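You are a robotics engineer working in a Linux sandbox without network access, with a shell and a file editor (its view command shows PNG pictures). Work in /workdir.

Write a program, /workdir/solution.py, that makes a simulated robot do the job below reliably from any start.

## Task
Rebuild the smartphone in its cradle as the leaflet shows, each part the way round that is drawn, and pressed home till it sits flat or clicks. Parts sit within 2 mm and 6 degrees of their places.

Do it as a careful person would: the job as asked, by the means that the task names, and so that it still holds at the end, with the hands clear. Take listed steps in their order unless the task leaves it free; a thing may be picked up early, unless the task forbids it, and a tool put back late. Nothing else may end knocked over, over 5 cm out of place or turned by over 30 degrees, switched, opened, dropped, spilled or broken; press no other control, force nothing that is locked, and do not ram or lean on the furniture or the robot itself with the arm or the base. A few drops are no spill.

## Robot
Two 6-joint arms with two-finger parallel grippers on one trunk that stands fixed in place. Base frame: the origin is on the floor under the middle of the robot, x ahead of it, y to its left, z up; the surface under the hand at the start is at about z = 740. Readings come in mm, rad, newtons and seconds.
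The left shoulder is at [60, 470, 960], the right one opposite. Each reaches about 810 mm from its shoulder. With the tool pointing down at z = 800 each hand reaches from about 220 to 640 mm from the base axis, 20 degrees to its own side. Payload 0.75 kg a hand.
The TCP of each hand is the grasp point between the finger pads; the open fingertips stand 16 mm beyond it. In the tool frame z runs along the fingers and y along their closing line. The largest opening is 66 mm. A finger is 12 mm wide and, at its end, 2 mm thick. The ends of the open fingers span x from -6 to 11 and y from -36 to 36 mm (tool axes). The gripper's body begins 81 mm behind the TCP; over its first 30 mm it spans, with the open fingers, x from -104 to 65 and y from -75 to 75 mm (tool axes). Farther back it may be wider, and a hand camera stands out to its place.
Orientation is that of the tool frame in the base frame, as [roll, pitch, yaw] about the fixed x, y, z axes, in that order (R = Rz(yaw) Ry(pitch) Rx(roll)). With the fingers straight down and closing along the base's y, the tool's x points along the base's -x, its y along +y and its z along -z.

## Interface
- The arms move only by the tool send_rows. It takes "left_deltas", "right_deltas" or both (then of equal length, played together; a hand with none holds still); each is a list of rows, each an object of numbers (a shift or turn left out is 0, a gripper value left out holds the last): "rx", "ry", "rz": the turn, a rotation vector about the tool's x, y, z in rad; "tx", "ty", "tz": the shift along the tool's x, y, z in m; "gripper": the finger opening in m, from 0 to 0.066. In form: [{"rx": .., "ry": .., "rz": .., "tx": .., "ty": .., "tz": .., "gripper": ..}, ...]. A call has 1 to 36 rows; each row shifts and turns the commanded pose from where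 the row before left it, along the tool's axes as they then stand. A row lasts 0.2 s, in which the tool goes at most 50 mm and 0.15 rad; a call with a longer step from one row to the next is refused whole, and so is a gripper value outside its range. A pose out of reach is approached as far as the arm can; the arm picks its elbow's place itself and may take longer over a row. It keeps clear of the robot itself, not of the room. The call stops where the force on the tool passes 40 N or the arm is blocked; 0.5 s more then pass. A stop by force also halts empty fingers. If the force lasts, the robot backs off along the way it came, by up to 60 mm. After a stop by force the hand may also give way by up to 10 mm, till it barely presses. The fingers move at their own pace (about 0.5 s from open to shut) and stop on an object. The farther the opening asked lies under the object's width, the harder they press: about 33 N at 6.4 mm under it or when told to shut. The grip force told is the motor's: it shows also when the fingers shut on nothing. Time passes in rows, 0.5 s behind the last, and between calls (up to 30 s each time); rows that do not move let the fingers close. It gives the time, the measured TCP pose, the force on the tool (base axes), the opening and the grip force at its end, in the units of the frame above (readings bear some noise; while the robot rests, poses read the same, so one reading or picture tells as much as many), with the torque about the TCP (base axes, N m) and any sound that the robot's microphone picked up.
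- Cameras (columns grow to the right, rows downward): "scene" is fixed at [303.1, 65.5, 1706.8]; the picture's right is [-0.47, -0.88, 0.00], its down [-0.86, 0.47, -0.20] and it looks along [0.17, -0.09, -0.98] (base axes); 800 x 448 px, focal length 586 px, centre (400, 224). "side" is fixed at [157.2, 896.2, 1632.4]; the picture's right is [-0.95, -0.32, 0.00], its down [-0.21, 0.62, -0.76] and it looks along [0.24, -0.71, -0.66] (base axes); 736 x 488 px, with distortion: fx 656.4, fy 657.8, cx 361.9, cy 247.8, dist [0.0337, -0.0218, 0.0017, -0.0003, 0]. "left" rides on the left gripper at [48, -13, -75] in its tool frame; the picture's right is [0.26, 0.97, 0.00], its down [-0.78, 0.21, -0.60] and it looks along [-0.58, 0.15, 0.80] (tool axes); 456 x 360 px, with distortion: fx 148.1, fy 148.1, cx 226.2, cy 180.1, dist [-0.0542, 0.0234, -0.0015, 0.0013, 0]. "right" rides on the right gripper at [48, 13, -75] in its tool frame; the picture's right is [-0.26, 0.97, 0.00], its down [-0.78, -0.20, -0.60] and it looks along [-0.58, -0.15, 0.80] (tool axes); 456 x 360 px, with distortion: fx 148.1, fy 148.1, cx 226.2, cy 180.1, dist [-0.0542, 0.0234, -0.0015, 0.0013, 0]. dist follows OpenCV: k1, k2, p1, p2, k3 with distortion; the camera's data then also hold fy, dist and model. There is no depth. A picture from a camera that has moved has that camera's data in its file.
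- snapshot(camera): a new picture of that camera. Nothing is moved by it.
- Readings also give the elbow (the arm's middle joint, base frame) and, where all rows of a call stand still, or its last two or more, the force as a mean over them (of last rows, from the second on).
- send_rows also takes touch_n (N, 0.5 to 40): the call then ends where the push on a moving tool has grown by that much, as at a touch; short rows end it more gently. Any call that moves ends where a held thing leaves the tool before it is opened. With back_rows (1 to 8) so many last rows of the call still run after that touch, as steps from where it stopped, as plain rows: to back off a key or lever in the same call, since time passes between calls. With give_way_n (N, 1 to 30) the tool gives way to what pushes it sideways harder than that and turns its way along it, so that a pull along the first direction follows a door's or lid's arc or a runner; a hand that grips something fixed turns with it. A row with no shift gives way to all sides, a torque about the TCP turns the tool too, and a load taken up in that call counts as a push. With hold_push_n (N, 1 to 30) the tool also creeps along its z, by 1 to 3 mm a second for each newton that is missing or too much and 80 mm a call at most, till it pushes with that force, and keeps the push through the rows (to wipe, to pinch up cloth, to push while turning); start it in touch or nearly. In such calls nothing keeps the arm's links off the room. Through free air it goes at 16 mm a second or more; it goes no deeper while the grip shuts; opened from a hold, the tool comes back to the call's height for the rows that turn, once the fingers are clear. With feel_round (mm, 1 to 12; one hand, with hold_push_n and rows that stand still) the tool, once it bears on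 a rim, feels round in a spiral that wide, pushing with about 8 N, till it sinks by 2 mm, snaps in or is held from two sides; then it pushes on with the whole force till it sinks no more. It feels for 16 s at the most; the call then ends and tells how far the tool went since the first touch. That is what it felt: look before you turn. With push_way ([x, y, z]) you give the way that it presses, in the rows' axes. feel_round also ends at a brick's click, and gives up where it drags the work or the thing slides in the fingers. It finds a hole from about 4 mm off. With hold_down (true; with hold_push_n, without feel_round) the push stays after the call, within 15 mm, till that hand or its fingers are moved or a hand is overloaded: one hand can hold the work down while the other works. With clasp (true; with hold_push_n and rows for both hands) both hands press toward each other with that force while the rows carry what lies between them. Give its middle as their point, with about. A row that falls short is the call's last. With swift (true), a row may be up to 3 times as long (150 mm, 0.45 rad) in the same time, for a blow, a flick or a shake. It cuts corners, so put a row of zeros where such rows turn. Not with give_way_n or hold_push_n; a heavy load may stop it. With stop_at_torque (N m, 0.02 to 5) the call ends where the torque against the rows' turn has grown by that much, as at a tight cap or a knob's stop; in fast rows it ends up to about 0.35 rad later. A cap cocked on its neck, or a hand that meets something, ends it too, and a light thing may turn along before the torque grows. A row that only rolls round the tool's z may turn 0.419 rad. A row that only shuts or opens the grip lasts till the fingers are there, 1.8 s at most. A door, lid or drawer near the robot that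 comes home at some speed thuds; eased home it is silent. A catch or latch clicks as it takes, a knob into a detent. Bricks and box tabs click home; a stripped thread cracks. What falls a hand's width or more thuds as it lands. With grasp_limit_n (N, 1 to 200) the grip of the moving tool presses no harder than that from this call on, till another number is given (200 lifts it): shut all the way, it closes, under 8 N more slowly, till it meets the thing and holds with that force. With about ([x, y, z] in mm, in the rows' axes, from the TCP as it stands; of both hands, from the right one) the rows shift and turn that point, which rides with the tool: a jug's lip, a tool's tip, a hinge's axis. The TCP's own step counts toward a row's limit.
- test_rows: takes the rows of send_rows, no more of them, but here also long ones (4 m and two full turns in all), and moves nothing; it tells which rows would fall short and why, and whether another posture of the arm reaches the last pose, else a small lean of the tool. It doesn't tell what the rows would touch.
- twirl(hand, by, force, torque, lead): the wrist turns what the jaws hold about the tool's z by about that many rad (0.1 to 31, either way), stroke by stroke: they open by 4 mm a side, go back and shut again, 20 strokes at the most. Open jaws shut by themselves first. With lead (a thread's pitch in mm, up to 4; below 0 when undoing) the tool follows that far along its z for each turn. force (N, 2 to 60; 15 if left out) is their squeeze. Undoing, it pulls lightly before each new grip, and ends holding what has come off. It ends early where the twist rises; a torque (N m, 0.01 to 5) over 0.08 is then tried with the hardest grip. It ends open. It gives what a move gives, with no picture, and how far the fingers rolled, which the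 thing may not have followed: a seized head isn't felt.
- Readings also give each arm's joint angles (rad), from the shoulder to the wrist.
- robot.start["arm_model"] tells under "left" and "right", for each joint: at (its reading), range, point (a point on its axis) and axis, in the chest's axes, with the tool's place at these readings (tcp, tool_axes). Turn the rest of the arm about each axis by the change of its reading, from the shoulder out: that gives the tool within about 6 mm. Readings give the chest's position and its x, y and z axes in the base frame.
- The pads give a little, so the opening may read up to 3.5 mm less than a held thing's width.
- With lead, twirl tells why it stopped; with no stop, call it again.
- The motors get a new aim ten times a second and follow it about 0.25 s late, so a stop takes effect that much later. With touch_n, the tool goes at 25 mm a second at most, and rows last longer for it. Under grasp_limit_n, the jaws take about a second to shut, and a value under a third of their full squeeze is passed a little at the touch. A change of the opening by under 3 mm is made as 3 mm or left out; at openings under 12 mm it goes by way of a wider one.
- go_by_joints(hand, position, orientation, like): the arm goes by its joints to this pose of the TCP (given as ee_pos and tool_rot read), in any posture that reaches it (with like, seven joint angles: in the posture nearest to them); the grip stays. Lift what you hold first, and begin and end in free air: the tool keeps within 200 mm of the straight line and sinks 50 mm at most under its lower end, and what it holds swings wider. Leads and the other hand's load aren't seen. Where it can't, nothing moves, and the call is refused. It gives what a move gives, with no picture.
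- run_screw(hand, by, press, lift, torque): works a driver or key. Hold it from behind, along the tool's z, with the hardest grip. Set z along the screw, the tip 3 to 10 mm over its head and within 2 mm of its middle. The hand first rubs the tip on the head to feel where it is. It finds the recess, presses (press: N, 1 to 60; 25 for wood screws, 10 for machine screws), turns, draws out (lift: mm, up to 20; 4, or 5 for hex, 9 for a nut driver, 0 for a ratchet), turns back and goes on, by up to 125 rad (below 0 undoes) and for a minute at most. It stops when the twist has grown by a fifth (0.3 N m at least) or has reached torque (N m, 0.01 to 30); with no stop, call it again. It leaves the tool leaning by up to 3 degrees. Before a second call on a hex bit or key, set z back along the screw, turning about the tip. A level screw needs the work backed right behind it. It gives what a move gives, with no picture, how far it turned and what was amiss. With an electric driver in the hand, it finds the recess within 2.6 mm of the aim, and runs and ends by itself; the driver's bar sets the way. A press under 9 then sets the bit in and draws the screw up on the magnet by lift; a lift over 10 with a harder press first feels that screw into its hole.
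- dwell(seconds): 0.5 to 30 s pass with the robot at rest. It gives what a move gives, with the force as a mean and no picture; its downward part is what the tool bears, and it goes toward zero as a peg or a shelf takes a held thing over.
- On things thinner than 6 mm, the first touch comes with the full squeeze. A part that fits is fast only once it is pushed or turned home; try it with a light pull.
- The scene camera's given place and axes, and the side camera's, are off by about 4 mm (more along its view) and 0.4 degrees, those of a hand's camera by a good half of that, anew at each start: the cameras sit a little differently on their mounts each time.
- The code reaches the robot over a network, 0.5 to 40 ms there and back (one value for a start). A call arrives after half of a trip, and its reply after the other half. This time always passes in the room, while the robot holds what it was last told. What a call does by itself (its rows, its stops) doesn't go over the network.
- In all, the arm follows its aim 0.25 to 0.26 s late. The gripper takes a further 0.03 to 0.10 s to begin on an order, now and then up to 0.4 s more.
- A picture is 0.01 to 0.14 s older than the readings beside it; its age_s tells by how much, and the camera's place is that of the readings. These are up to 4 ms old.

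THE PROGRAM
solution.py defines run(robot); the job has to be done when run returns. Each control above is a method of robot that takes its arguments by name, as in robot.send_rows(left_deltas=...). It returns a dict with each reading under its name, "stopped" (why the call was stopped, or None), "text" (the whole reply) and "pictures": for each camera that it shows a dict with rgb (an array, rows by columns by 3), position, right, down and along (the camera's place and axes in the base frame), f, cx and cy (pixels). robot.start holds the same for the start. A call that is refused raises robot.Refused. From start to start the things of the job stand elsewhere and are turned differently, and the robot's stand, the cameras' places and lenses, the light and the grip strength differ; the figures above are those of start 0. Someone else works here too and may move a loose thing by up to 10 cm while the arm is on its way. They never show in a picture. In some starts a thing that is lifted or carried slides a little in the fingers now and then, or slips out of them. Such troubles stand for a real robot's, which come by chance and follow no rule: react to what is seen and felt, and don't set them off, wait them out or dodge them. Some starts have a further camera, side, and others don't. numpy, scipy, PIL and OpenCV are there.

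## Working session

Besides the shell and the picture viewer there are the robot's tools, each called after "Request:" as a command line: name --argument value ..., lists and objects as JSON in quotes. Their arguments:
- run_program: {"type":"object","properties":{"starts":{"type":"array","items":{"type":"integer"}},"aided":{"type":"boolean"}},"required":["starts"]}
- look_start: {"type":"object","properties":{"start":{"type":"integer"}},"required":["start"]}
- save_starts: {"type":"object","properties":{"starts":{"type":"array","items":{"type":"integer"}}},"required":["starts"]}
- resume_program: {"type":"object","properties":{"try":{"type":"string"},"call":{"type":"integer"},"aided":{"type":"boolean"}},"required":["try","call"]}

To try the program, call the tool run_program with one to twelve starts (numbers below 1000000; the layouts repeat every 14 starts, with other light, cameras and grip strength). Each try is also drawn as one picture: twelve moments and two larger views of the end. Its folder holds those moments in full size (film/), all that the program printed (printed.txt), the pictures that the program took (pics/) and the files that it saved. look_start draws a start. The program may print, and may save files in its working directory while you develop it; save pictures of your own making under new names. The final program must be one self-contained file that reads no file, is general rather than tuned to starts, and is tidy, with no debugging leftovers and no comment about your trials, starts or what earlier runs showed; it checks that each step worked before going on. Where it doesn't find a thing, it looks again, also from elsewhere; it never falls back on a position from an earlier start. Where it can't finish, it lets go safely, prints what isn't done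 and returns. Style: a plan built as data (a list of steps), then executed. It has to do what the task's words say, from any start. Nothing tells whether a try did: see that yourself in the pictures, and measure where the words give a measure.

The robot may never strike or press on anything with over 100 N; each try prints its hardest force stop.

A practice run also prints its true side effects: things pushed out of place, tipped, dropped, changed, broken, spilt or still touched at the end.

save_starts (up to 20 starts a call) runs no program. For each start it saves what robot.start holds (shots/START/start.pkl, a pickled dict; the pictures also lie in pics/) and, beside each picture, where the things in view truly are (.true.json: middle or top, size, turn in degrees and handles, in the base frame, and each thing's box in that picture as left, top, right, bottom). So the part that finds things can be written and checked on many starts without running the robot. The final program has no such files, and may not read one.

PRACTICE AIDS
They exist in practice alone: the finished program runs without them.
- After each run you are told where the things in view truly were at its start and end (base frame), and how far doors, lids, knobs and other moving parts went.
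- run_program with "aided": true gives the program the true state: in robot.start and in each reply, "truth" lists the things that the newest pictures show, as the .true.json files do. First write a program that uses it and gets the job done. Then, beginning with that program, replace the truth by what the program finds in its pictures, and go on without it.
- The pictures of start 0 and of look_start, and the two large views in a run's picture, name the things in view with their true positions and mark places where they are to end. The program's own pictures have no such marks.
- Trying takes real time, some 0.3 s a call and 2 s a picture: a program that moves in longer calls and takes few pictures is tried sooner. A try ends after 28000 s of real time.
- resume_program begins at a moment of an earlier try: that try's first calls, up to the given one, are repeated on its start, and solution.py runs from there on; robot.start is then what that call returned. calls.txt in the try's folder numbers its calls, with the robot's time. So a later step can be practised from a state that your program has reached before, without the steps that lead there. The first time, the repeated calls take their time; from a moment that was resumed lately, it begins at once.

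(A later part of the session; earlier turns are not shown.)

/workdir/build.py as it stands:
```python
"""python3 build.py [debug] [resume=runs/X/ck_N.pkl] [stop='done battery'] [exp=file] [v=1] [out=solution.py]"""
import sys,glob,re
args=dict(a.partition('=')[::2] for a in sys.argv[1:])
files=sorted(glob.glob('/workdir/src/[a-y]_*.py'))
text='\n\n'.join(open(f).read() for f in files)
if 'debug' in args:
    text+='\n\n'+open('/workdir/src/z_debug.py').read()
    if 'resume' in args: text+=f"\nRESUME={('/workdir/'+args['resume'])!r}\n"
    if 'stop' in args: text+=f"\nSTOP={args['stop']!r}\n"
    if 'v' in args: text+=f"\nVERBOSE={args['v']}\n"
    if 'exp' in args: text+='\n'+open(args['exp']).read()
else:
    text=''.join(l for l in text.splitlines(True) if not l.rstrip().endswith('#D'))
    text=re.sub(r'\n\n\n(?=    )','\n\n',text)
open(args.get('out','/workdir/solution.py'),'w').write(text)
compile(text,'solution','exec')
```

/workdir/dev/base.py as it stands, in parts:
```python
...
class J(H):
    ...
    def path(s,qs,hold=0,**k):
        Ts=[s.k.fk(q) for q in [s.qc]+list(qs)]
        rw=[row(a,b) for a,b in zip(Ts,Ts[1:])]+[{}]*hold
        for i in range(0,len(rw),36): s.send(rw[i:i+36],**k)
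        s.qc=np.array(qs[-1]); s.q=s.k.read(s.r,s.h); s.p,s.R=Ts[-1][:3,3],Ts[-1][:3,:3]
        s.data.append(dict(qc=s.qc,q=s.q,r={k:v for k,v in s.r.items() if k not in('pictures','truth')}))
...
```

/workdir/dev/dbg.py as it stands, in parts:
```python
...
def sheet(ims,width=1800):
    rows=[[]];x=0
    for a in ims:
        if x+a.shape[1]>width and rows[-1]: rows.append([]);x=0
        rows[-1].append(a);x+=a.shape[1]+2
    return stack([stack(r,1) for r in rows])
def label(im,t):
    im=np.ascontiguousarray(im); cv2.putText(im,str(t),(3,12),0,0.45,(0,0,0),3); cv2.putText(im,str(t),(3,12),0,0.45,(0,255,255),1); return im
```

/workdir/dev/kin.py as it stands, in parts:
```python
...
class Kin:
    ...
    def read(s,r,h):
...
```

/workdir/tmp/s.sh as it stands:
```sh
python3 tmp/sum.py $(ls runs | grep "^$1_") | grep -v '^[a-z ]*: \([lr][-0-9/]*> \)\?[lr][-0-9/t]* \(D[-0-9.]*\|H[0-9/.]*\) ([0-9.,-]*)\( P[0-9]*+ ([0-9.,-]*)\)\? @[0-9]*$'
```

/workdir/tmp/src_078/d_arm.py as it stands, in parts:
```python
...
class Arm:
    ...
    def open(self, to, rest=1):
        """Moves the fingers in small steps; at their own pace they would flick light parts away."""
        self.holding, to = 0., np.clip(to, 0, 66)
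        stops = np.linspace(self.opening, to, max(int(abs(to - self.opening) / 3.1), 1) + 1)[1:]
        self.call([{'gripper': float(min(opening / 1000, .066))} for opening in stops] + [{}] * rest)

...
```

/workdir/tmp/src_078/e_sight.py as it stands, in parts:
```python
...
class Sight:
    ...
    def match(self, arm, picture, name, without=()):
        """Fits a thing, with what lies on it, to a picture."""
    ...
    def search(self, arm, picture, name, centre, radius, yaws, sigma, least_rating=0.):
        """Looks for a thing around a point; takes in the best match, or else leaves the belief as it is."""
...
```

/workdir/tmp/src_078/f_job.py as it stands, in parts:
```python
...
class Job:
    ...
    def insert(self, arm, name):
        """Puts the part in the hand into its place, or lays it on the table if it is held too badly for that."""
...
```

View /workdir/runs/079_start110/film.png

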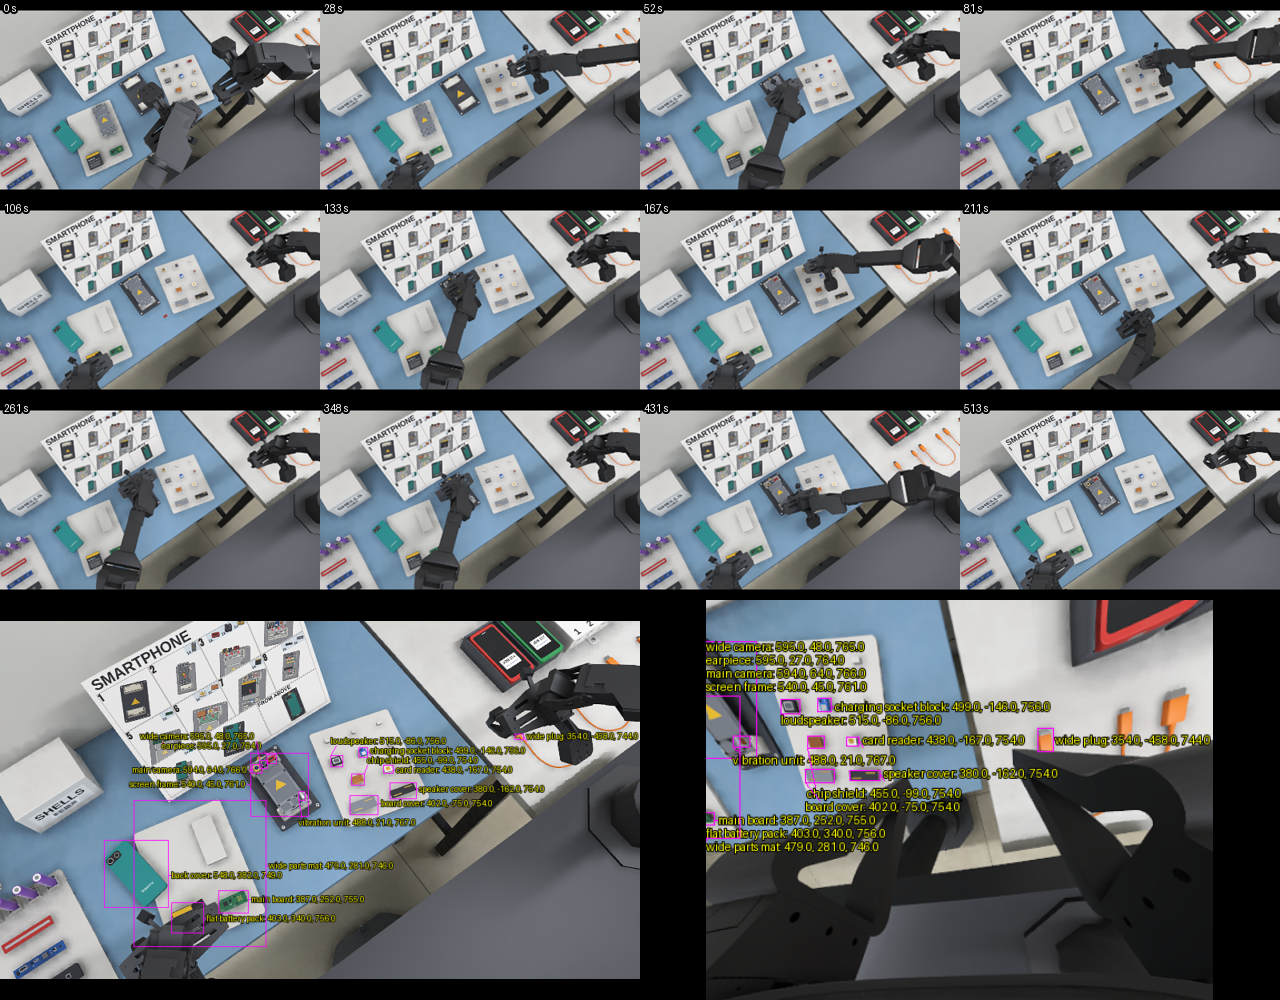

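```bash
cd /workdir && cat > tmp/raw.py <<'E'
# raw.py RUN x y z half scale first last [step]: crops of the program's own pictures around a base-frame point
import sys,glob,json,cv2,numpy as np
sys.path.insert(0,'/workdir/dev'); import dbg
run=sys.argv[1]; P=np.array(sys.argv[2:5],float); h=int(sys.argv[5]); k=float(sys.argv[6]); a,b=map(int,sys.argv[7:9]); ims=[]
for f in sorted(glob.glob(f'/workdir/runs/{run}/pics/*_*.json'),key=lambda f:int(f.split('/')[-1].split('_')[0])):
    n,cam=f.split('/')[-1][:-5].split('_')[:2]
    if not a<=int(n)<=b or cam not in('left','right'): continue
    c=json.load(open(f)); p=np.array([c['right'],c['down'],c['along']])@(P-c['position'])
    x,y=p[:2]/p[2]; r2=x*x+y*y; g=1+r2*(c['dist'][0]+r2*c['dist'][1]); u,v=int(x*g*c['f']+c['cx']),int(y*g*c['f']+c['cy'])
    if not(0<=u<456 and 0<=v<360): continue
    im=cv2.copyMakeBorder(cv2.imread(f[:-4]+'png'),h,h,h,h,cv2.BORDER_CONSTANT)[v:v+2*h,u:u+2*h]
    ims.append(dbg.label(cv2.resize(im,None,fx=k,fy=k,interpolation=cv2.INTER_CUBIC),f"{n} {cam[0]} d{p[2]:.0f}"))
cv2.imwrite('/workdir/tmp/v.png',dbg.sheet(ims[::int(sys.argv[9]) if len(sys.argv)>9 else 1],1300))
E
ls runs/079_start110/pics | grep png | tr '\n' ' '; sed -n 225,297p runs/079_start110/calls.txt | tr '\n' '|'; python3 tmp/raw.py 079_start110 488 24 765 40 3 270 345
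```

```text
000_left.png 000_right.png 000_scene.png 000_side.png 005_left.png 007_left.png 010_left.png 014_right.png 018_left.png 019_left.png 021_left.png 030_left.png 033_left.png 043_left.png 045_left.png 048_left.png 052_right.png 054_right.png 067_right.png 076_left.png 079_left.png 087_left.png 090_left.png 105_left.png 110_left.png 112_left.png 115_left.png 118_right.png 122_right.png 131_right.png 139_left.png 142_left.png 155_left.png 158_left.png 170_left.png 172_left.png 174_left.png 186_left.png 188_left.png 190_left.png 193_right.png 198_right.png 211_right.png 219_left.png 222_left.png 235_left.png 237_left.png 248_left.png 250_left.png 252_left.png 262_left.png 264_left.png 266_left.png 268_left.png 271_left.png 273_left.png 276_right.png 278_right.png 289_right.png 291_right.png 303_right.png 308_left.png 310_left.png 312_left.png 315_left.png 317_left.png 319_left.png 321_left.png 324_right.png 328_left.png 330_left.png 332_left.png 334_left.png 337_right.png 341_left.png 225 379.2 s snapshot|226 382.0 s send_rows|227 382.0 s snapshot|228 385.0 s send_rows|229 385.1 s snapshot|230 388.0 s send_rows|231 388.1 s snapshot|232 391.0 s send_rows|233 391.0 s snapshot|234 394.3 s send_rows|235 397.9 s send_rows|236 397.9 s snapshot|237 400.1 s send_rows|238 400.1 s snapshot|239 401.6 s send_rows|240 403.4 s send_rows|241 405.2 s send_rows|242 406.9 s send_rows|243 408.7 s send_rows|244 410.4 s send_rows|245 413.0 s send_rows|246 414.3 s send_rows|247 417.5 s send_rows|248 417.5 s snapshot|249 419.8 s send_rows|250 419.9 s snapshot|251 422.1 s send_rows|252 423.9 s send_rows|253 425.7 s send_rows|254 427.4 s send_rows|255 429.2 s send_rows|256 430.7 s send_rows|257 432.3 s send_rows|258 433.8 s send_rows|259 435.4 s send_rows|260 436.9 s send_rows|261 437.0 s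 snapshot|262 438.8 s send_rows|263 440.1 s send_rows|264 443.5 s send_rows|265 447.4 s send_rows|266 447.5 s snapshot|267 450.4 s send_rows|268 450.4 s snapshot|269 453.1 s send_rows|270 453.2 s snapshot|271 455.9 s send_rows|272 456.0 s snapshot|273 459.3 s send_rows|274 459.3 s snapshot|275 463.4 s send_rows|276 463.5 s snapshot|277 467.0 s send_rows|278 467.1 s snapshot|279 470.8 s send_rows|280 474.3 s send_rows|281 474.4 s snapshot|282 478.4 s send_rows|283 482.0 s send_rows|284 482.0 s snapshot|285 485.8 s send_rows|286 485.9 s snapshot|287 490.0 s send_rows|288 490.0 s snapshot|289 493.6 s send_rows|290 493.6 s snapshot|291 497.5 s send_rows|292 501.1 s send_rows|293 501.1 s snapshot|294 505.5 s send_rows|295 509.0 s send_rows|296 509.1 s snapshot|297 513.0 s send_rows|
```

View /workdir/tmp/v.png

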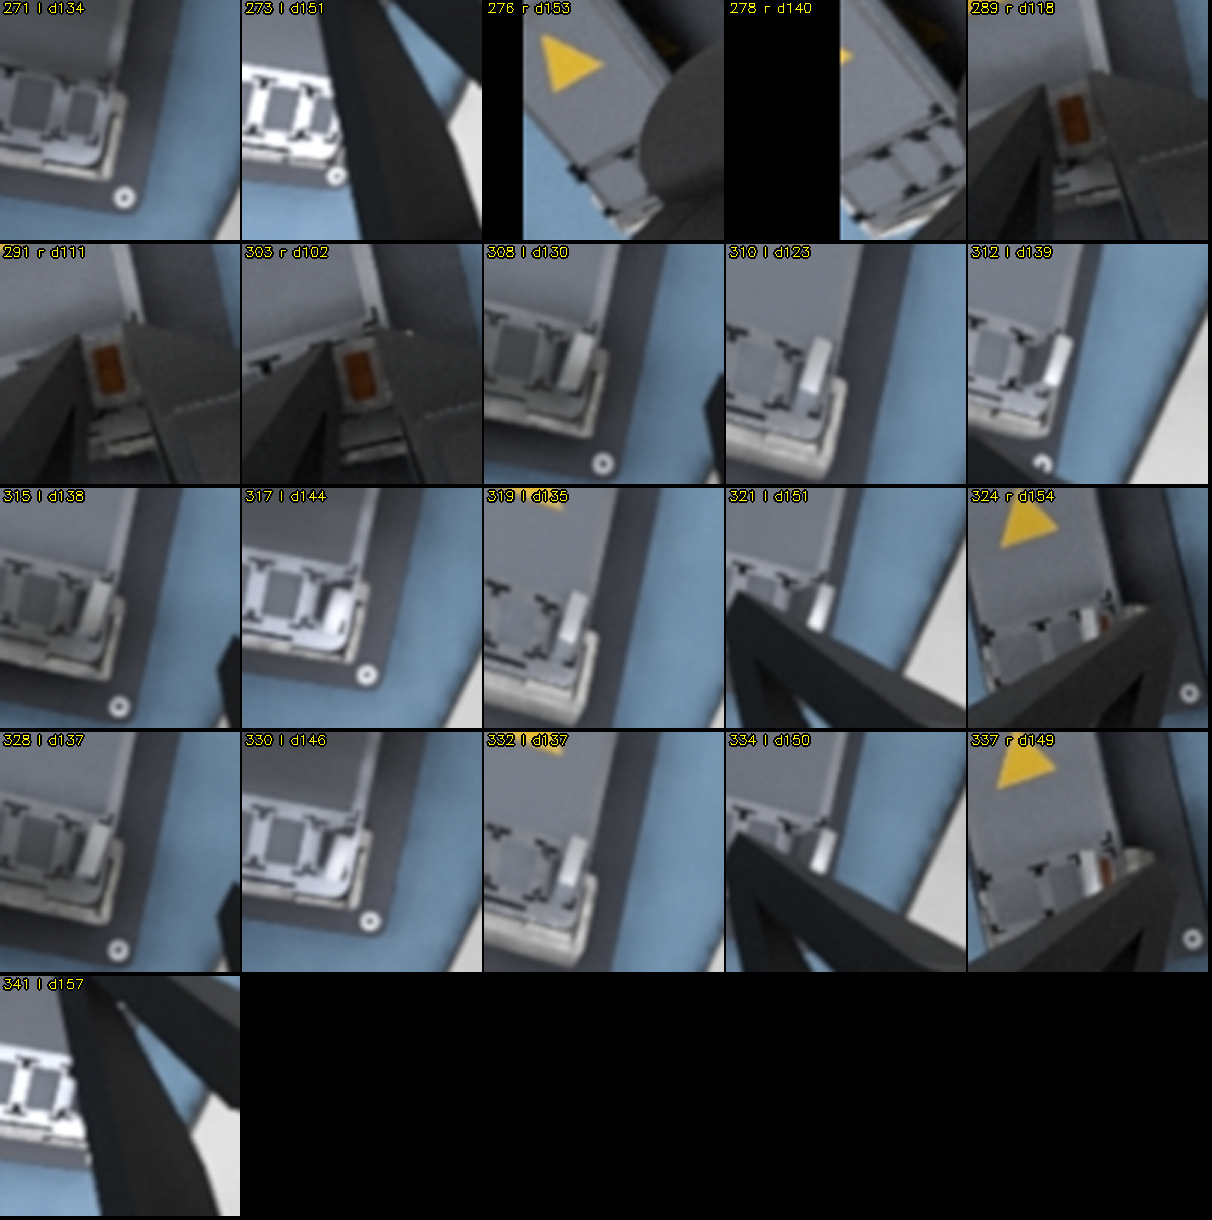

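```bash
cd /workdir && ls runs/079_start109/pics | grep png | sort -n | tail -130 | sed 's/.png//; s/_left/l/; s/_right/r/' | tr '\n' ' '; python3 tmp/raw.py 079_start109 528 45 767 70 1.5 880 1500 4
```

```text
765l 767l 770r 773r 784r 791l 793l 804l 806l 814l 816l 818l 829l 831l 833l 835l 837l 839l 848l 850l 852l 864l 866l 868l 870l 872l 884l 886l 895l 899l 901l 903l 911l 913l 915l 924l 926l 928l 930l 932l 945l 947l 958l 962l 964l 966l 974l 976l 978l 980l 982l 991l 993l 1003l 1007l 1009l 1011l 1019l 1021l 1023l 1033l 1035l 1037l 1039l 1041l 1049l 1051l 1059l 1063l 1065l 1067l 1076l 1078l 1080l 1088l 1090l 1092l 1094l 1096l 1108l 1110l 1120l 1124l 1126l 1128l 1136l 1138l 1140l 1147l 1149l 1151l 1153l 1156l 1164l 1166l 1177l 1181l 1183l 1185l 1195l 1197l 1199l 1201l 1203l 1211l 1213l 1223l 1228l 1230l 1232l 1244l 1246l 1248l 1256l 1258l 1260l 1262l 1265l 1277l 1279l 1288l 1293l 1295l 1297l 1308l 1310l 1312l 1322l 1324l 1326l 
```

View /workdir/tmp/v.png

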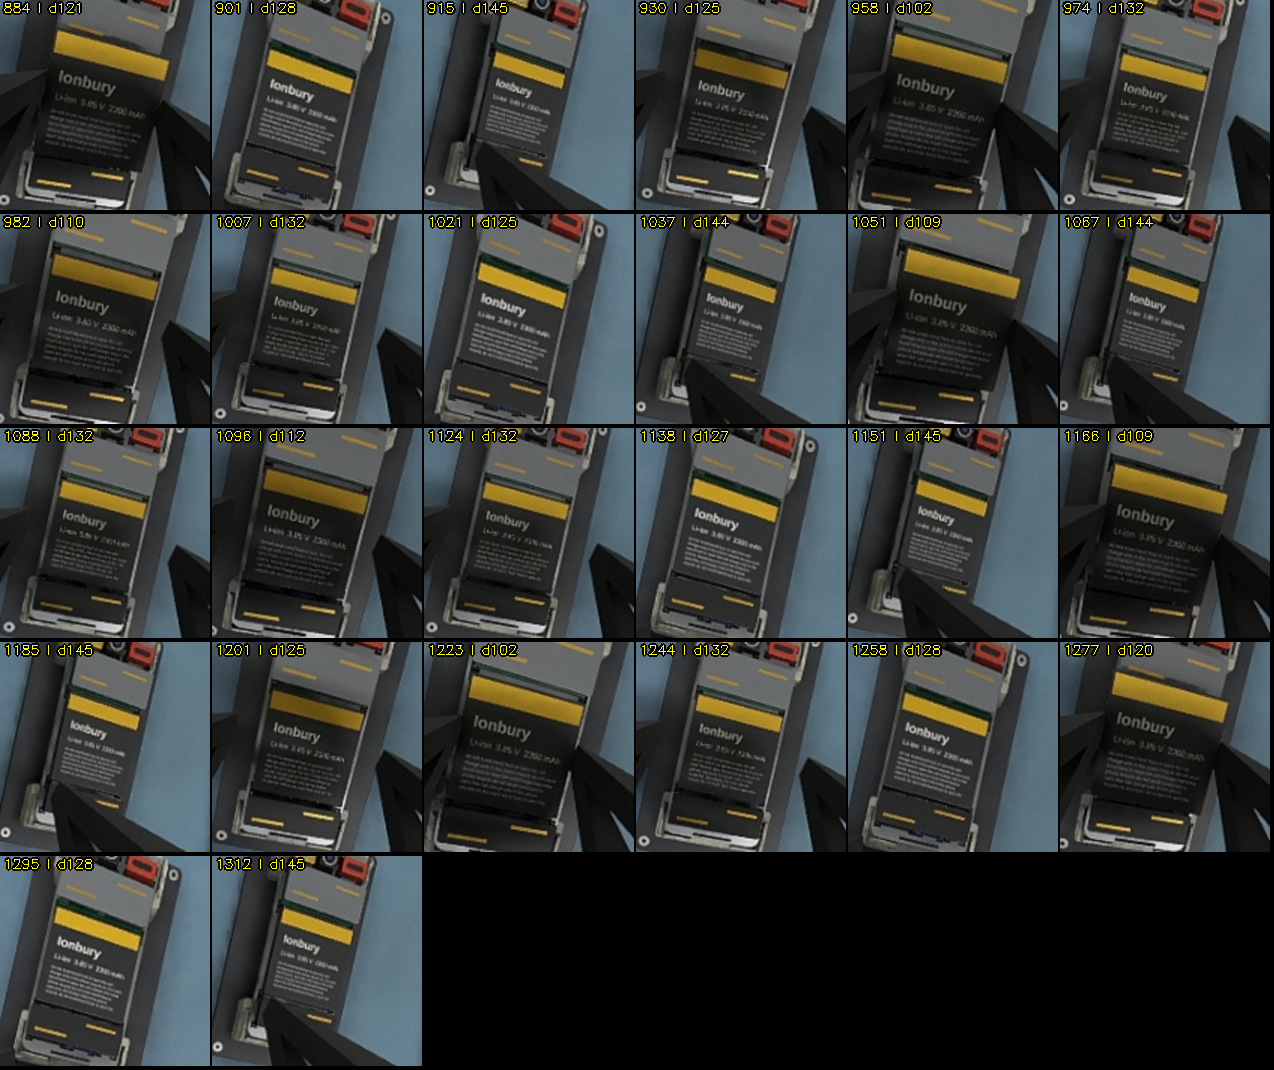

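```bash
cd /workdir && cp solution.py tmp/solution_079.py && python3 build.py debug v=-1
```

```text
(no output)
```

Request:
run_program --starts '[109,110]' --aided true

```text
start 109: the program ran to its end; ended at 1410 s after 820 calls; force stops 0; side effects: none; picture: runs/080_start109/film.png
truly, at the start (base frame, mm): screen frame middle [533.0, 211.0, 756.0], turned -79.0 degrees; earpiece middle [618.0, -237.0, 755.0], turned -80.0 degrees; loudspeaker middle [542.0, -124.0, 756.0], turned -80.0 degrees; vibration unit middle [564.0, -246.0, 756.0], turned -80.0 degrees; main board middle [398.0, 185.0, 755.0], turned -79.0 degrees; flat battery pack middle [381.0, 274.0, 756.0], turned -79.0 degrees; main camera middle [596.0, -115.0, 756.0], turned -80.0 degrees; wide camera middle [607.0, -176.0, 756.0], turned -80.0 degrees; charging socket block middle [553.0, -185.0, 756.0], turned -80.0 degrees; chip shield middle [493.0, -161.0, 754.0], turned -80.0 degrees; card reader middle [505.0, -230.0, 754.0], turned -80.0 degrees; board cover middle [435.0, -161.0, 754.0], turned -80.0 degrees; speaker cover middle [451.0, -250.0, 754.0], turned -80.0 degrees; back cover middle [471.0, 386.0, 748.0], turned 10.0 degrees; module mat middle [523.0, -191.0, 746.0], turned -80.0 degrees; wide parts mat middle [473.0, 245.0, 746.0], turned -79.0 degrees
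truly, at the end (base frame, mm): screen frame middle [540.0, 45.0, 761.0], turned -90.0 degrees; earpiece middle [596.0, 27.0, 764.0], turned -90.0 degrees; loudspeaker middle [489.0, 61.0, 765.0], turned -90.0 degrees; vibration unit middle [488.0, 24.0, 765.0], turned -90.0 degrees; main board middle [572.0, 45.0, 764.0], turned -90.0 degrees; flat battery pack middle [529.0, 45.0, 765.0], turned -90.0 degrees; main camera middle [594.0, 64.0, 766.0], turned -90.0 degrees; wide camera middle [595.0, 48.0, 765.0], turned -90.0 degrees; charging socket block middle [489.0, 39.0, 765.0], turned -91.0 degrees; chip shield middle [572.0, 56.0, 766.0], turned -90.0 degrees; card reader middle [572.0, 31.0, 766.0], turned -90.0 degrees; board cover middle [572.0, 45.0, 768.0], turned -90.0 degrees; speaker cover middle [489.0, 45.0, 768.0], turned -90.0 degrees; back cover middle [540.0, 45.0, 766.0], turned -90.0 degrees; wide plug middle [354.0, -458.0, 744.0], turned -90.0 degrees; wide parts mat middle [473.0, 245.0, 746.0], turned -79.0 degrees
FINISHED
END calls 820 pictures 201 cpu 116

start 110: the program ran to its end; ended at 1392 s after 826 calls; force stops 0; side effects: none; picture: runs/080_start110/film.png
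truly, at the start (base frame, mm): screen frame middle [522.0, 227.0, 756.0], turned -100.0 degrees; earpiece middle [538.0, -220.0, 755.0], turned -104.0 degrees; loudspeaker middle [515.0, -86.0, 756.0], turned -104.0 degrees; vibration unit middle [484.0, -207.0, 756.0], turned -104.0 degrees; main board middle [387.0, 252.0, 755.0], turned -100.0 degrees; flat battery pack middle [403.0, 340.0, 756.0], turned -100.0 degrees; main camera middle [568.0, -100.0, 756.0], turned -104.0 degrees; wide camera middle [553.0, -160.0, 756.0], turned -104.0 degrees; charging socket block middle [499.0, -146.0, 756.0], turned -104.0 degrees; chip shield middle [455.0, -99.0, 754.0], turned -104.0 degrees; card reader middle [438.0, -167.0, 754.0], turned -104.0 degrees; board cover middle [402.0, -75.0, 754.0], turned -104.0 degrees; speaker cover middle [380.0, -162.0, 754.0], turned -104.0 degrees; back cover middle [548.0, 382.0, 749.0], turned -79.0 degrees; module mat middle [470.0, -139.0, 746.0], turned -104.0 degrees; wide parts mat middle [479.0, 281.0, 746.0], turned -100.0 degrees
truly, at the end (base frame, mm): screen frame middle [540.0, 45.0, 761.0], turned -90.0 degrees; earpiece middle [596.0, 27.0, 764.0], turned -90.0 degrees; loudspeaker middle [488.0, 60.0, 765.0], turned -90.0 degrees; vibration unit middle [488.0, 23.0, 765.0], turned -90.0 degrees; main camera middle [594.0, 65.0, 766.0], turned -90.0 degrees; wide camera middle [595.0, 48.0, 765.0], turned -91.0 degrees; charging socket block middle [488.0, 39.0, 765.0], turned -90.0 degrees; chip shield middle [572.0, 56.0, 766.0], turned -90.0 degrees; card reader middle [572.0, 31.0, 766.0], turned -92.0 degrees; board cover middle [572.0, 45.0, 768.0], turned -90.0 degrees; speaker cover middle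 [488.0, 45.0, 768.0], turned -90.0 degrees; back cover middle [540.0, 45.0, 766.0], turned -90.0 degrees; wide plug middle [354.0, -458.0, 744.0], turned -90.0 degrees; wide parts mat middle [479.0, 281.0, 746.0], turned -100.0 degrees; charging lead middle [266.0, -511.0, 742.0]; narrow plug middle [355.0, -562.0, 744.0], turned -90.0 degrees
FINISHED
END calls 826 pictures 187 cpu 121
```

```bash
cd /workdir && sh tmp/s.sh 080; grep "INSPECT battery\|INSPECT speaker\|INSPECT screen\|INSPECT vib" runs/080_start1*/trace.txt
```

```text
== 080_start109
wide came: r0/28> l0/36t0 H3/0.4 (0.3,1.4)[y-8 t1] P17- (0.5,1.4) P17- (0.5,1.6) P22- (0.2,1.2) l0/36t0 H0/1.1 (0.4,1.2) P12+ (0.2,0.1) @230
card read: r0/28> <stopped  (): the held thing left t> DROP@449 found r90/28> l0/36t0 H1/0.0 (0.2,1.5) P7+ (0.1,0.4) @511
chip shie: r0/28> MISS-4 r90/28> r-90/-44> l180/28> l0/28t0 H2/1.1 (0.5,1.1) P7+ (0.1,0.1) @596
 FINISHED END calls 820 pictures 201 cpu 116
== 080_start110
vibration: r0/28t0 D-2.8 D0.4 (0.6,0.2) @288
card read: r0/28> l0/28t2 H4/0.0 (1.0,1.8)[y-5 t0] l1/38t0 H0/0.0 (0.9,1.9) P7+ (0.5,0.7) @506
battery: l-90/28> l0/28t0 <stopped  (): the held thing left t> DROP@624 found N (0.2,0.4) @642
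back cove: l0/28t0 <stopped  (): the held thing left t> DROP@773 found l0/28t0 H2/0.0 (0.9,0.1) P22+ (0.3,-0.9) @825
 FINISHED END calls 826 pictures 187 cpu 121
runs/080_start109/trace.txt:  INSPECT screen frame 3 [ 0.07 -0.02 -0.   -1.56 -1.86 -1.63] misfit [0.14 0.17]
runs/080_start109/trace.txt:  INSPECT vibration unit 3 [ 0.07 -0.33 -0.35 -4.9   7.63 12.22] misfit [ 0.43 -0.26]
runs/080_start109/trace.txt:  INSPECT vibration unit 3 [ 0.1  -0.11 -0.4   2.76 14.04  9.53] misfit [ 0.18 -0.27]
runs/080_start109/trace.txt:  INSPECT battery 3 [-0.28  0.21  0.42  6.93  7.72 -1.44] misfit [0.32 0.82]
runs/080_start109/trace.txt:  INSPECT vibration unit 3 [ -0.28  -0.45  -0.69   1.33 -12.62  25.72] misfit [ 0.66 -0.58]
runs/080_start109/trace.txt:  INSPECT speaker cover 3 [-0.37  0.08  0.48 -4.69 56.88 10.29] misfit [0.67 1.11]
runs/080_start109/trace.txt:  INSPECT speaker cover 3 [-0.42 -0.22 -0.56 -5.34 32.32  6.66] misfit [ 0.61 -0.12]
runs/080_start109/trace.txt:  INSPECT battery 3 [-0.33  0.22  0.54  1.59  8.15 -2.49] misfit [0.39 0.81]
runs/080_start110/trace.txt:  INSPECT screen frame 3 [ 0.22 -0.19  0.26 -1.7  -1.    0.21] misfit [0.22 0.38]
runs/080_start110/trace.txt:  INSPECT vibration unit 3 [  0.06  -0.48  -0.15 -20.43  30.37   9.23] misfit [0.56 0.2 ]
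runs/080_start110/trace.txt:  INSPECT vibration unit 3 [ 0.02 -0.47 -0.3   5.51 16.05 10.18] misfit [ 0.55 -0.14]
runs/080_start110/trace.txt:  INSPECT battery 3 [ 0.18  0.08  0.08  9.59  1.76 -0.16] misfit [0.19 0.39]
runs/080_start110/trace.txt:  INSPECT vibration unit 3 [-0.35 -0.48 -0.49 -5.98 17.58  9.89] misfit [ 0.56 -0.32]
runs/080_start110/trace.txt:  INSPECT speaker cover 3 [ 0.04 -0.28  0.52 -5.25 83.74 -8.57] misfit [0.36 1.43]
runs/080_start110/trace.txt:  INSPECT speaker cover 3 [-0.16 -0.21 -0.68 -9.33 51.96 -2.81] misfit [0.25 0.05]
runs/080_start110/trace.txt:  INSPECT battery 3 [ 0.04  0.08  0.43 -0.29  8.49 -2.77] misfit [0.15 0.68]
```

```bash
cd /workdir && cat > tmp/ins.py <<'E'
import glob,re,sys
import numpy as np
from collections import defaultdict
np.set_printoptions(precision=2,suppress=True,linewidth=200)
D=defaultdict(list)
for f in sorted(glob.glob('/workdir/runs/0[6-9]*/trace.txt')):
    run=f.split('/')[3]
    if run[:3] not in sys.argv[1].split(','): continue
    L=open(f).read().split('\n'); cnt=defaultdict(int)
    for i,l in enumerate(L):
        m=re.match(r'\s+INSPECT (.*?) (\d) \[(.*?)\] misfit \[(.*?)\]',l)
        if m:
            n=m.group(1)
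            ck=next((x for x in L[i:] if x.startswith('CK') and n in x),'')
            t=re.search(r'truth \[(.*?)\] yaw (\S+) tilt (\S+) \[(.*?)\]',ck)
            if t:
                D[n].append((run,cnt[n],np.array(m.group(3).split(),float),np.array(m.group(4).split(),float),float(t.group(3)),t.group(4),ck.split()[2])); cnt[n]+=1
for n in sys.argv[2:]:
    print(n)
    R=D[n]
    for key in sorted({(r[4],r[5]) for r in R}):
        S=[r for r in R if (r[4],r[5])==key]
        O=np.array([r[2] for r in S]); M=np.array([r[3] for r in S])
        print(key,len(S),'mean',O.mean(0),'sd',O.std(0),'above',np.percentile(M[:,1],[0,10,50,90,100]),'aside',np.percentile(M[:,0],[0,50,90,100]))
E
python3 tmp/ins.py 061,074,075,080 battery earpiece 'vibration unit' loudspeaker 'main board' 'screen frame'; sed -n 36,180p src/b_models.py
```

```text
battery
(0.0, '762.0, 767.0') 74 mean [-0.18  0.1   0.38  2.29  7.09 -1.91] sd [0.17 0.21 0.15 4.08 3.04 4.8 ] above [0.01 0.38 0.67 0.96 1.34] aside [0.07 0.3  0.54 1.48]
(2.0, '762.0, 769.0') 1 mean [-1.64  0.66  1.52 -5.95 50.37 -0.51] sd [0. 0. 0. 0. 0. 0.] above [3.08 3.08 3.08 3.08 3.08] aside [1.68 1.68 1.68 1.68]
(2.0, '786.0, 794.0') 1 mean [ -0.69  -0.37   1.29 -10.92  37.22  19.99] sd [0. 0. 0. 0. 0. 0.] above [2.61 2.61 2.61 2.61 2.61] aside [1.25 1.25 1.25 1.25]
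earpiece
(0.0, '762.0, 767.0') 105 mean [-0.2   0.04 -0.06 11.81 17.5   1.2 ] sd [ 0.2   0.18  0.13 12.18 25.53 11.57] above [-0.21 -0.03  0.21  0.4   0.71] aside [0.04 0.33 0.57 0.76]
vibration unit
(0.0, '762.0, 767.0') 104 mean [-0.12 -0.25 -0.33 -9.05 12.2  12.26] sd [ 0.18  0.19  0.21 13.1  11.23  7.97] above [-0.68 -0.55 -0.15  0.23  0.46] aside [0.06 0.41 0.63 0.74]
loudspeaker
(0.0, '762.0, 767.0') 104 mean [ -0.24  -0.18  -0.04  -0.43  13.66 -11.12] sd [ 0.18  0.13  0.23  7.61 13.46  7.01] above [-0.2  -0.07  0.17  0.36  0.56] aside [0.12 0.4  0.68 0.83]
main board
(0.0, '762.0, 766.0') 138 mean [ 0.22 -0.14  0.01  2.37  9.68 -4.24] sd [ 0.22  0.25  0.18  6.44 12.19  5.89] above [-0.17  0.05  0.31  0.57  1.94] aside [0.07 0.42 0.67 2.38]
(2.0, '762.0, 768.0') 1 mean [-0.19  0.92  0.37 35.26 19.32 11.23] sd [0. 0. 0. 0. 0. 0.] above [1.54 1.54 1.54 1.54 1.54] aside [1.08 1.08 1.08 1.08]
(3.0, '790.0, 797.0') 1 mean [  0.39  -3.17   1.14 -42.33  -0.07 -74.45] sd [0. 0. 0. 0. 0. 0.] above [2.28 2.28 2.28 2.28 2.28] aside [4.16 4.16 4.16 4.16]
screen frame
(0.0, '758.0, 765.0') 36 mean [ 0.02 -0.04  0.13 -1.25 -1.02  0.45] sd [0.2  0.19 0.1  1.44 1.18 1.99] above [0.   0.11 0.26 0.42 0.57] aside [0.02 0.29 0.46 0.51]
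    charcoal=(56, 56, 54), ring=(176, 176, 170), lens=(35, 35, 35), iris=(54, 66, 118), red=(172, 68, 53),
    slot=(58, 48, 45), cone=(90, 92, 90), blue=(60, 93, 150), tin=(188, 188, 180), chip=(48, 50, 54),
    white=(220, 216, 198), silver=(203, 202, 194), orange=(155, 83, 40), copper=(178, 113, 62), dot=(80, 58, 40),
    gold=(215, 188, 82), green=(55, 107, 70), clip=(120, 135, 115), grey=(128, 130, 128), band=(205, 168, 45),
    print=(115, 115, 112), teal=(55, 138, 126), island=(62, 64, 62))


def faces_of(name):
    """A thing's pose as it is and, if it is small enough to tumble, turned onto its face."""
    return [np.eye(4)] + ([] if name in LARGE else [pose_of(np.diag([1, -1, -1]), (0, 0, PARTS[name].size[2]))])


def rect(length, width, x=0., y=0., radius=0.):
    arc = np.linspace(0, np.pi / 2, 4 if radius > 1.6 else 2) if radius else [0.]
    return np.array([(x + a * (length / 2 - radius) + radius * np.cos(t + i * np.pi / 2),
                      y + b * (width / 2 - radius) + radius * np.sin(t + i * np.pi / 2))
                     for i, (a, b) in enumerate([(1, 1), (-1, 1), (-1, -1), (1, -1)]) for t in arc])


def disc(diameter, x=0., y=0.):
    t = np.arange(14) * np.pi / 7
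    return np.c_[x + .508 * diameter * np.cos(t), y + .508 * diameter * np.sin(t)]


def arrow(tail, tip, half_width):
    return np.array([(tip, 0), (tail, half_width), (tail, -half_width)], float)


def at_height(outline, z):
    return np.c_[outline, np.full(len(outline), float(z))]


def decals(z, *marks):
    return [(at_height(outline, z + .01 * (i + 1)), paint) for i, (outline, paint) in enumerate(marks)]


def prism(outline, bottom, top, paint, top_outline=None):
    """The faces of an upright body; its sides are painted by the way they face, as they catch the light differently."""
    low, high = at_height(outline, bottom), at_height(outline if top_outline is None else top_outline, top)
    faces = [(high, paint)]
    for i in range(-1, len(low) - 1):
        out = np.cross(low[i + 1] - low[i], high[i] - low[i])
        way = int(np.round(np.arctan2(out[1], out[0]) / (np.pi / 2) + .01)) % 4
        faces.append((np.array([low[i], low[i + 1], high[i + 1], high[i]]), f'{paint}|{way}'))
    return faces


def hull(points, paint):
    shell = ConvexHull(points)
    rings = [(points[corners], plane[:3]) for corners, plane in zip(shell.simplices, shell.equations)]
    return [(r if np.cross(r[1] - r[0], r[2] - r[0]) @ out > 0 else r[::-1], paint) for r, out in rings]


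def brackets(name, paint, height):
    """The four corner pieces that hold a part on its host."""
    (length, width, _), (x, y, z) = PARTS[name].size, PARTS[name].seat
    a, b = length / 2 + PLAY, width / 2 + PLAY
    return [face for i, j in SIGNS
            for outline in (rect(4, 1, x + i * (a - 1), y + j * (b + .5)), rect(1, 4, x + i * (a + .5), y + j * (b - 1)))
            for face in prism(outline, z, z + height, paint)]


class Shape:
    """Flat convex faces, each a ring of corners with a paint."""

    def __init__(self, faces):
        self.paints = [paint for _, paint in faces]
        self.corners = np.vstack([ring for ring, _ in faces])
        self.first = np.cumsum([0] + [len(ring) for ring, _ in faces])
        self.next = np.arange(len(self.corners)) + 1
        self.next[self.first[1:] - 1] = self.first[:-1]
        normals = np.add.reduceat(np.cross(self.corners, self.corners[self.next]), self.first[:-1])
        self.normals = normals / np.maximum(np.linalg.norm(normals, axis=1), 1e-9)[:, None]


def part_shape(name, paint, *marks, radius=0., proud=.35, more=()):
    length, width, height = PARTS[name].size
    outline = rect(length, width, radius=radius)
    return Shape(prism(outline, 0, height, paint) + decals(0, (outline[::-1], paint)) + decals(height + proud, *marks) + list(more))


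def frame_shape():
    held = [name for name, part in PARTS.items() if part.host == FRAME and 'cover' not in name]
    pockets = [(rect(*np.subtract(PARTS[name].size[:2], 2), *PARTS[name].seat[:2]), 'pocket') for name in held]
    outline = rect(136, 59.6, radius=6)
    return Shape(prism(outline, 0, 2.6, 'chip')[1:] + prism(outline, 2.6, 4.4, 'metal')
                 + decals(4.4, *pockets) + decals(4.6, (arrow(-10, 10.2, 13), 'yellow'))
                 + [face for name in held for face in brackets(name, 'black', 1.5)]
                 + [face for i in (-1, 1) for face in prism(rect(1.07, 23.6, i * 65.4), 4.4, 6.6, 'black')])


def cradle_shape():
    faces = prism(rect(175.3, 99.35, radius=4.8), -5.5, 0, 'plate')
    faces += decals(0, (arrow(-14.1, 16, 18), 'ochre'), (arrow(72, 86.4, 10.3), 'ochre'))
    for i in (-1, 1):
        faces += prism(rect(29.5, 70.5, i * 58.6), 0, 11.85, 'nest')
    for i, j in SIGNS:
        faces += decals(1.35, (disc(7.1, i * 80.6, j * 42.75), 'screw'), (disc(3.1, i * 80.6, j * 42.75), 'plate'))
        for guide in (rect(3.4, 18, i * 70.1, j * 21.4), rect(21.1, 3.4, i * 61.25, j * 32.1)):
            faces += prism(guide, 11.85, 15.2, 'nest')
    return Shape(faces)


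def mat_shape(mat):
    stands = [rect(.72 * part.size[0], .72 * part.size[1], *part.stand) for part in PARTS.values() if part.mat == mat]
    return Shape(prism(rect(*MATS[mat], radius=7.5), -MAT_HEIGHT, 0, 'mat')
                 + [face for outline in stands for face in prism(outline, 0, STAND_HEIGHT, 'mat')])


def finger_shape(opening):
    """The fingers in the tool's axes; only their ends are drawn, what lies behind them just hides the view."""
    end = np.array([(8.4, .1, 16.6), (-1.5, .1, 16.6), (8.4, 1.5, 16.6), (-1.5, 1.5, 16.6),
                    (15.7, 2.8, -15), (-11.55, 2.8, -15), (15.9, 12.95, -15), (-7.55, 12.95, -15)])
    root = np.array([(15.5, 2.5, -14), (-13, 2.5, -14), (15.5, 13, -14), (-10, 13, -14), (24, 4.5, -44), (24, 24, -44),
                     (27, 5.5, -54), (27, 25, -54), (-28, 6, -55), (-28, 25, -55), (24, 6, -72), (24, 26, -72),
                     (-28, 7, -72), (-28, 26, -72)])
    return Shape([face for side in (-1, 1) for points, paint in ((end, 'finger'), (root, UNKNOWN))
                  for face in hull((points + (0, opening / 2, 0)) * (1, side, 1), paint)])


SHAPES = {name: part_shape(name, *paints, **options) for name, paints, options in [
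    ('main camera', ['brass', (disc(11.2), 'ring'), (disc(9.3), 'lens'), (disc(4.2), 'iris')], dict(proud=.45)),
    ('wide camera', ['charcoal', (disc(9.8), 'ring'), (disc(7.8), 'lens'), (disc(3.7), 'iris')], {}),
    ('earpiece', ['red', (rect(3.7, 12.7, radius=1.2), 'slot')], {}),
    ('loudspeaker', ['charcoal', (rect(12.3, 16.4, radius=2.5), 'ring'), (rect(8, 12, radius=2), 'cone')], {}),
    ('charging socket', ['blue', (rect(8.2, 9.2, -4.5), 'tin'), (rect(3.8, 3.8, 4.65, 3), 'chip'),
                         (rect(1.2, 2.4, 5.6, -3.5), 'tin'), (rect(1.2, 2.4, 3.1, -3.5), 'tin')], {}),
    ('vibration unit', ['silver', (rect(10.7, 5.7), 'orange')], {}),
    ('chip shield', ['copper', *[(disc(1.5, x, y), 'dot') for x in (-4, 4) for y in (-7, 0, 7)]], {}),
    ('card reader', ['white', (rect(8, 10, radius=1), 'gold'), (rect(8, .4), 'dot')], {}),
    ('board cover', ['grey', (rect(1.65, 18, 6, -14), 'gold'), (rect(1.65, 18, -6, 14), 'gold')], dict(radius=1)),
    ('speaker cover', ['charcoal', (rect(1.65, 18, 4.5, -14), 'gold'), (rect(1.65, 18, -4.5, 14), 'gold')], dict(radius=1)),
    (BOARD, ['green', (rect(8.8, 8.8, 1, 14.9), 'chip'), (rect(5.8, 4.8, 3, 4.9), 'chip'),
                    (rect(2.2, 1.2, -3.9, 7.9), 'white'), (rect(1.2, 2.2, -3.9, 4.9), 'white'),
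                    *[(rect(1.8, 3, x, y), 'gold') for x in (-3.5, 0, 3.5) for y in (-16.1, -11.6)]],
     dict(proud=0, more=brackets('chip shield', 'clip', 1.2) + brackets('card reader', 'black', 1.2))),
    ('battery', ['charcoal', (rect(9.45, 51.4, 22.2), 'band'), (rect(7, 27, 8.2, 8), UNKNOWN), (rect(2.6, 42.5, -.7, -.3), 'print'),
                 *[(rect(1.5, 21.7 + end, -7.3 - 2.9 * i, (21.7 - end) / 2), 'print') for i, end in enumerate((16, 22, 21, 15, 15, 19))]],
     dict(proud=.1)),
    (BACK, ['teal', (rect(16.8, 32.3, 53.9, 11.5, radius=4), 'island'), (disc(12.2, 54, 19.6), 'ring'),
                    (disc(9.6, 54, 19.6), 'lens'), (disc(10.4, 54, 3), 'ring'), (disc(8.3, 54, 3), 'lens'),
                    (rect(7, 30, -42.5), UNKNOWN)], dict(radius=6, proud=.5)),
]}
SHAPES.update({FRAME: frame_shape(), 'cradle': cradle_shape(), **{mat: mat_shape(mat) for mat in MATS}})
TABLE = Shape(decals(TABLE_Z, (rect(450, 1100, 530), 'table')))
```

```bash
cd /workdir && for r in 102 103; do ls runs/079_start$r/pics | grep png | sort -n | tail -24 | sed 's/.png//; s/_left/l/; s/_right/r/' | tr '\n' ' '; echo; done; python3 tmp/raw.py 079_start103 528 -55 767 85 1.9 800 1000; cp tmp/v.png tmp/v1.png; python3 tmp/raw.py 079_start102 594 -18 767 28 4.5 690 1000
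```

```text
662r 664r 666r 668r 670r 672r 674r 677l 680l 689l 691l 705l 707l 709l 713r 715r 725r 727r 743r 745r 748r 759r 761r 763r 
785r 787r 797r 799r 801r 803r 805r 807r 809r 811r 814r 817l 819l 826l 833r 836r 843r 845r 859r 861r 863r 875r 877r 879r 
```

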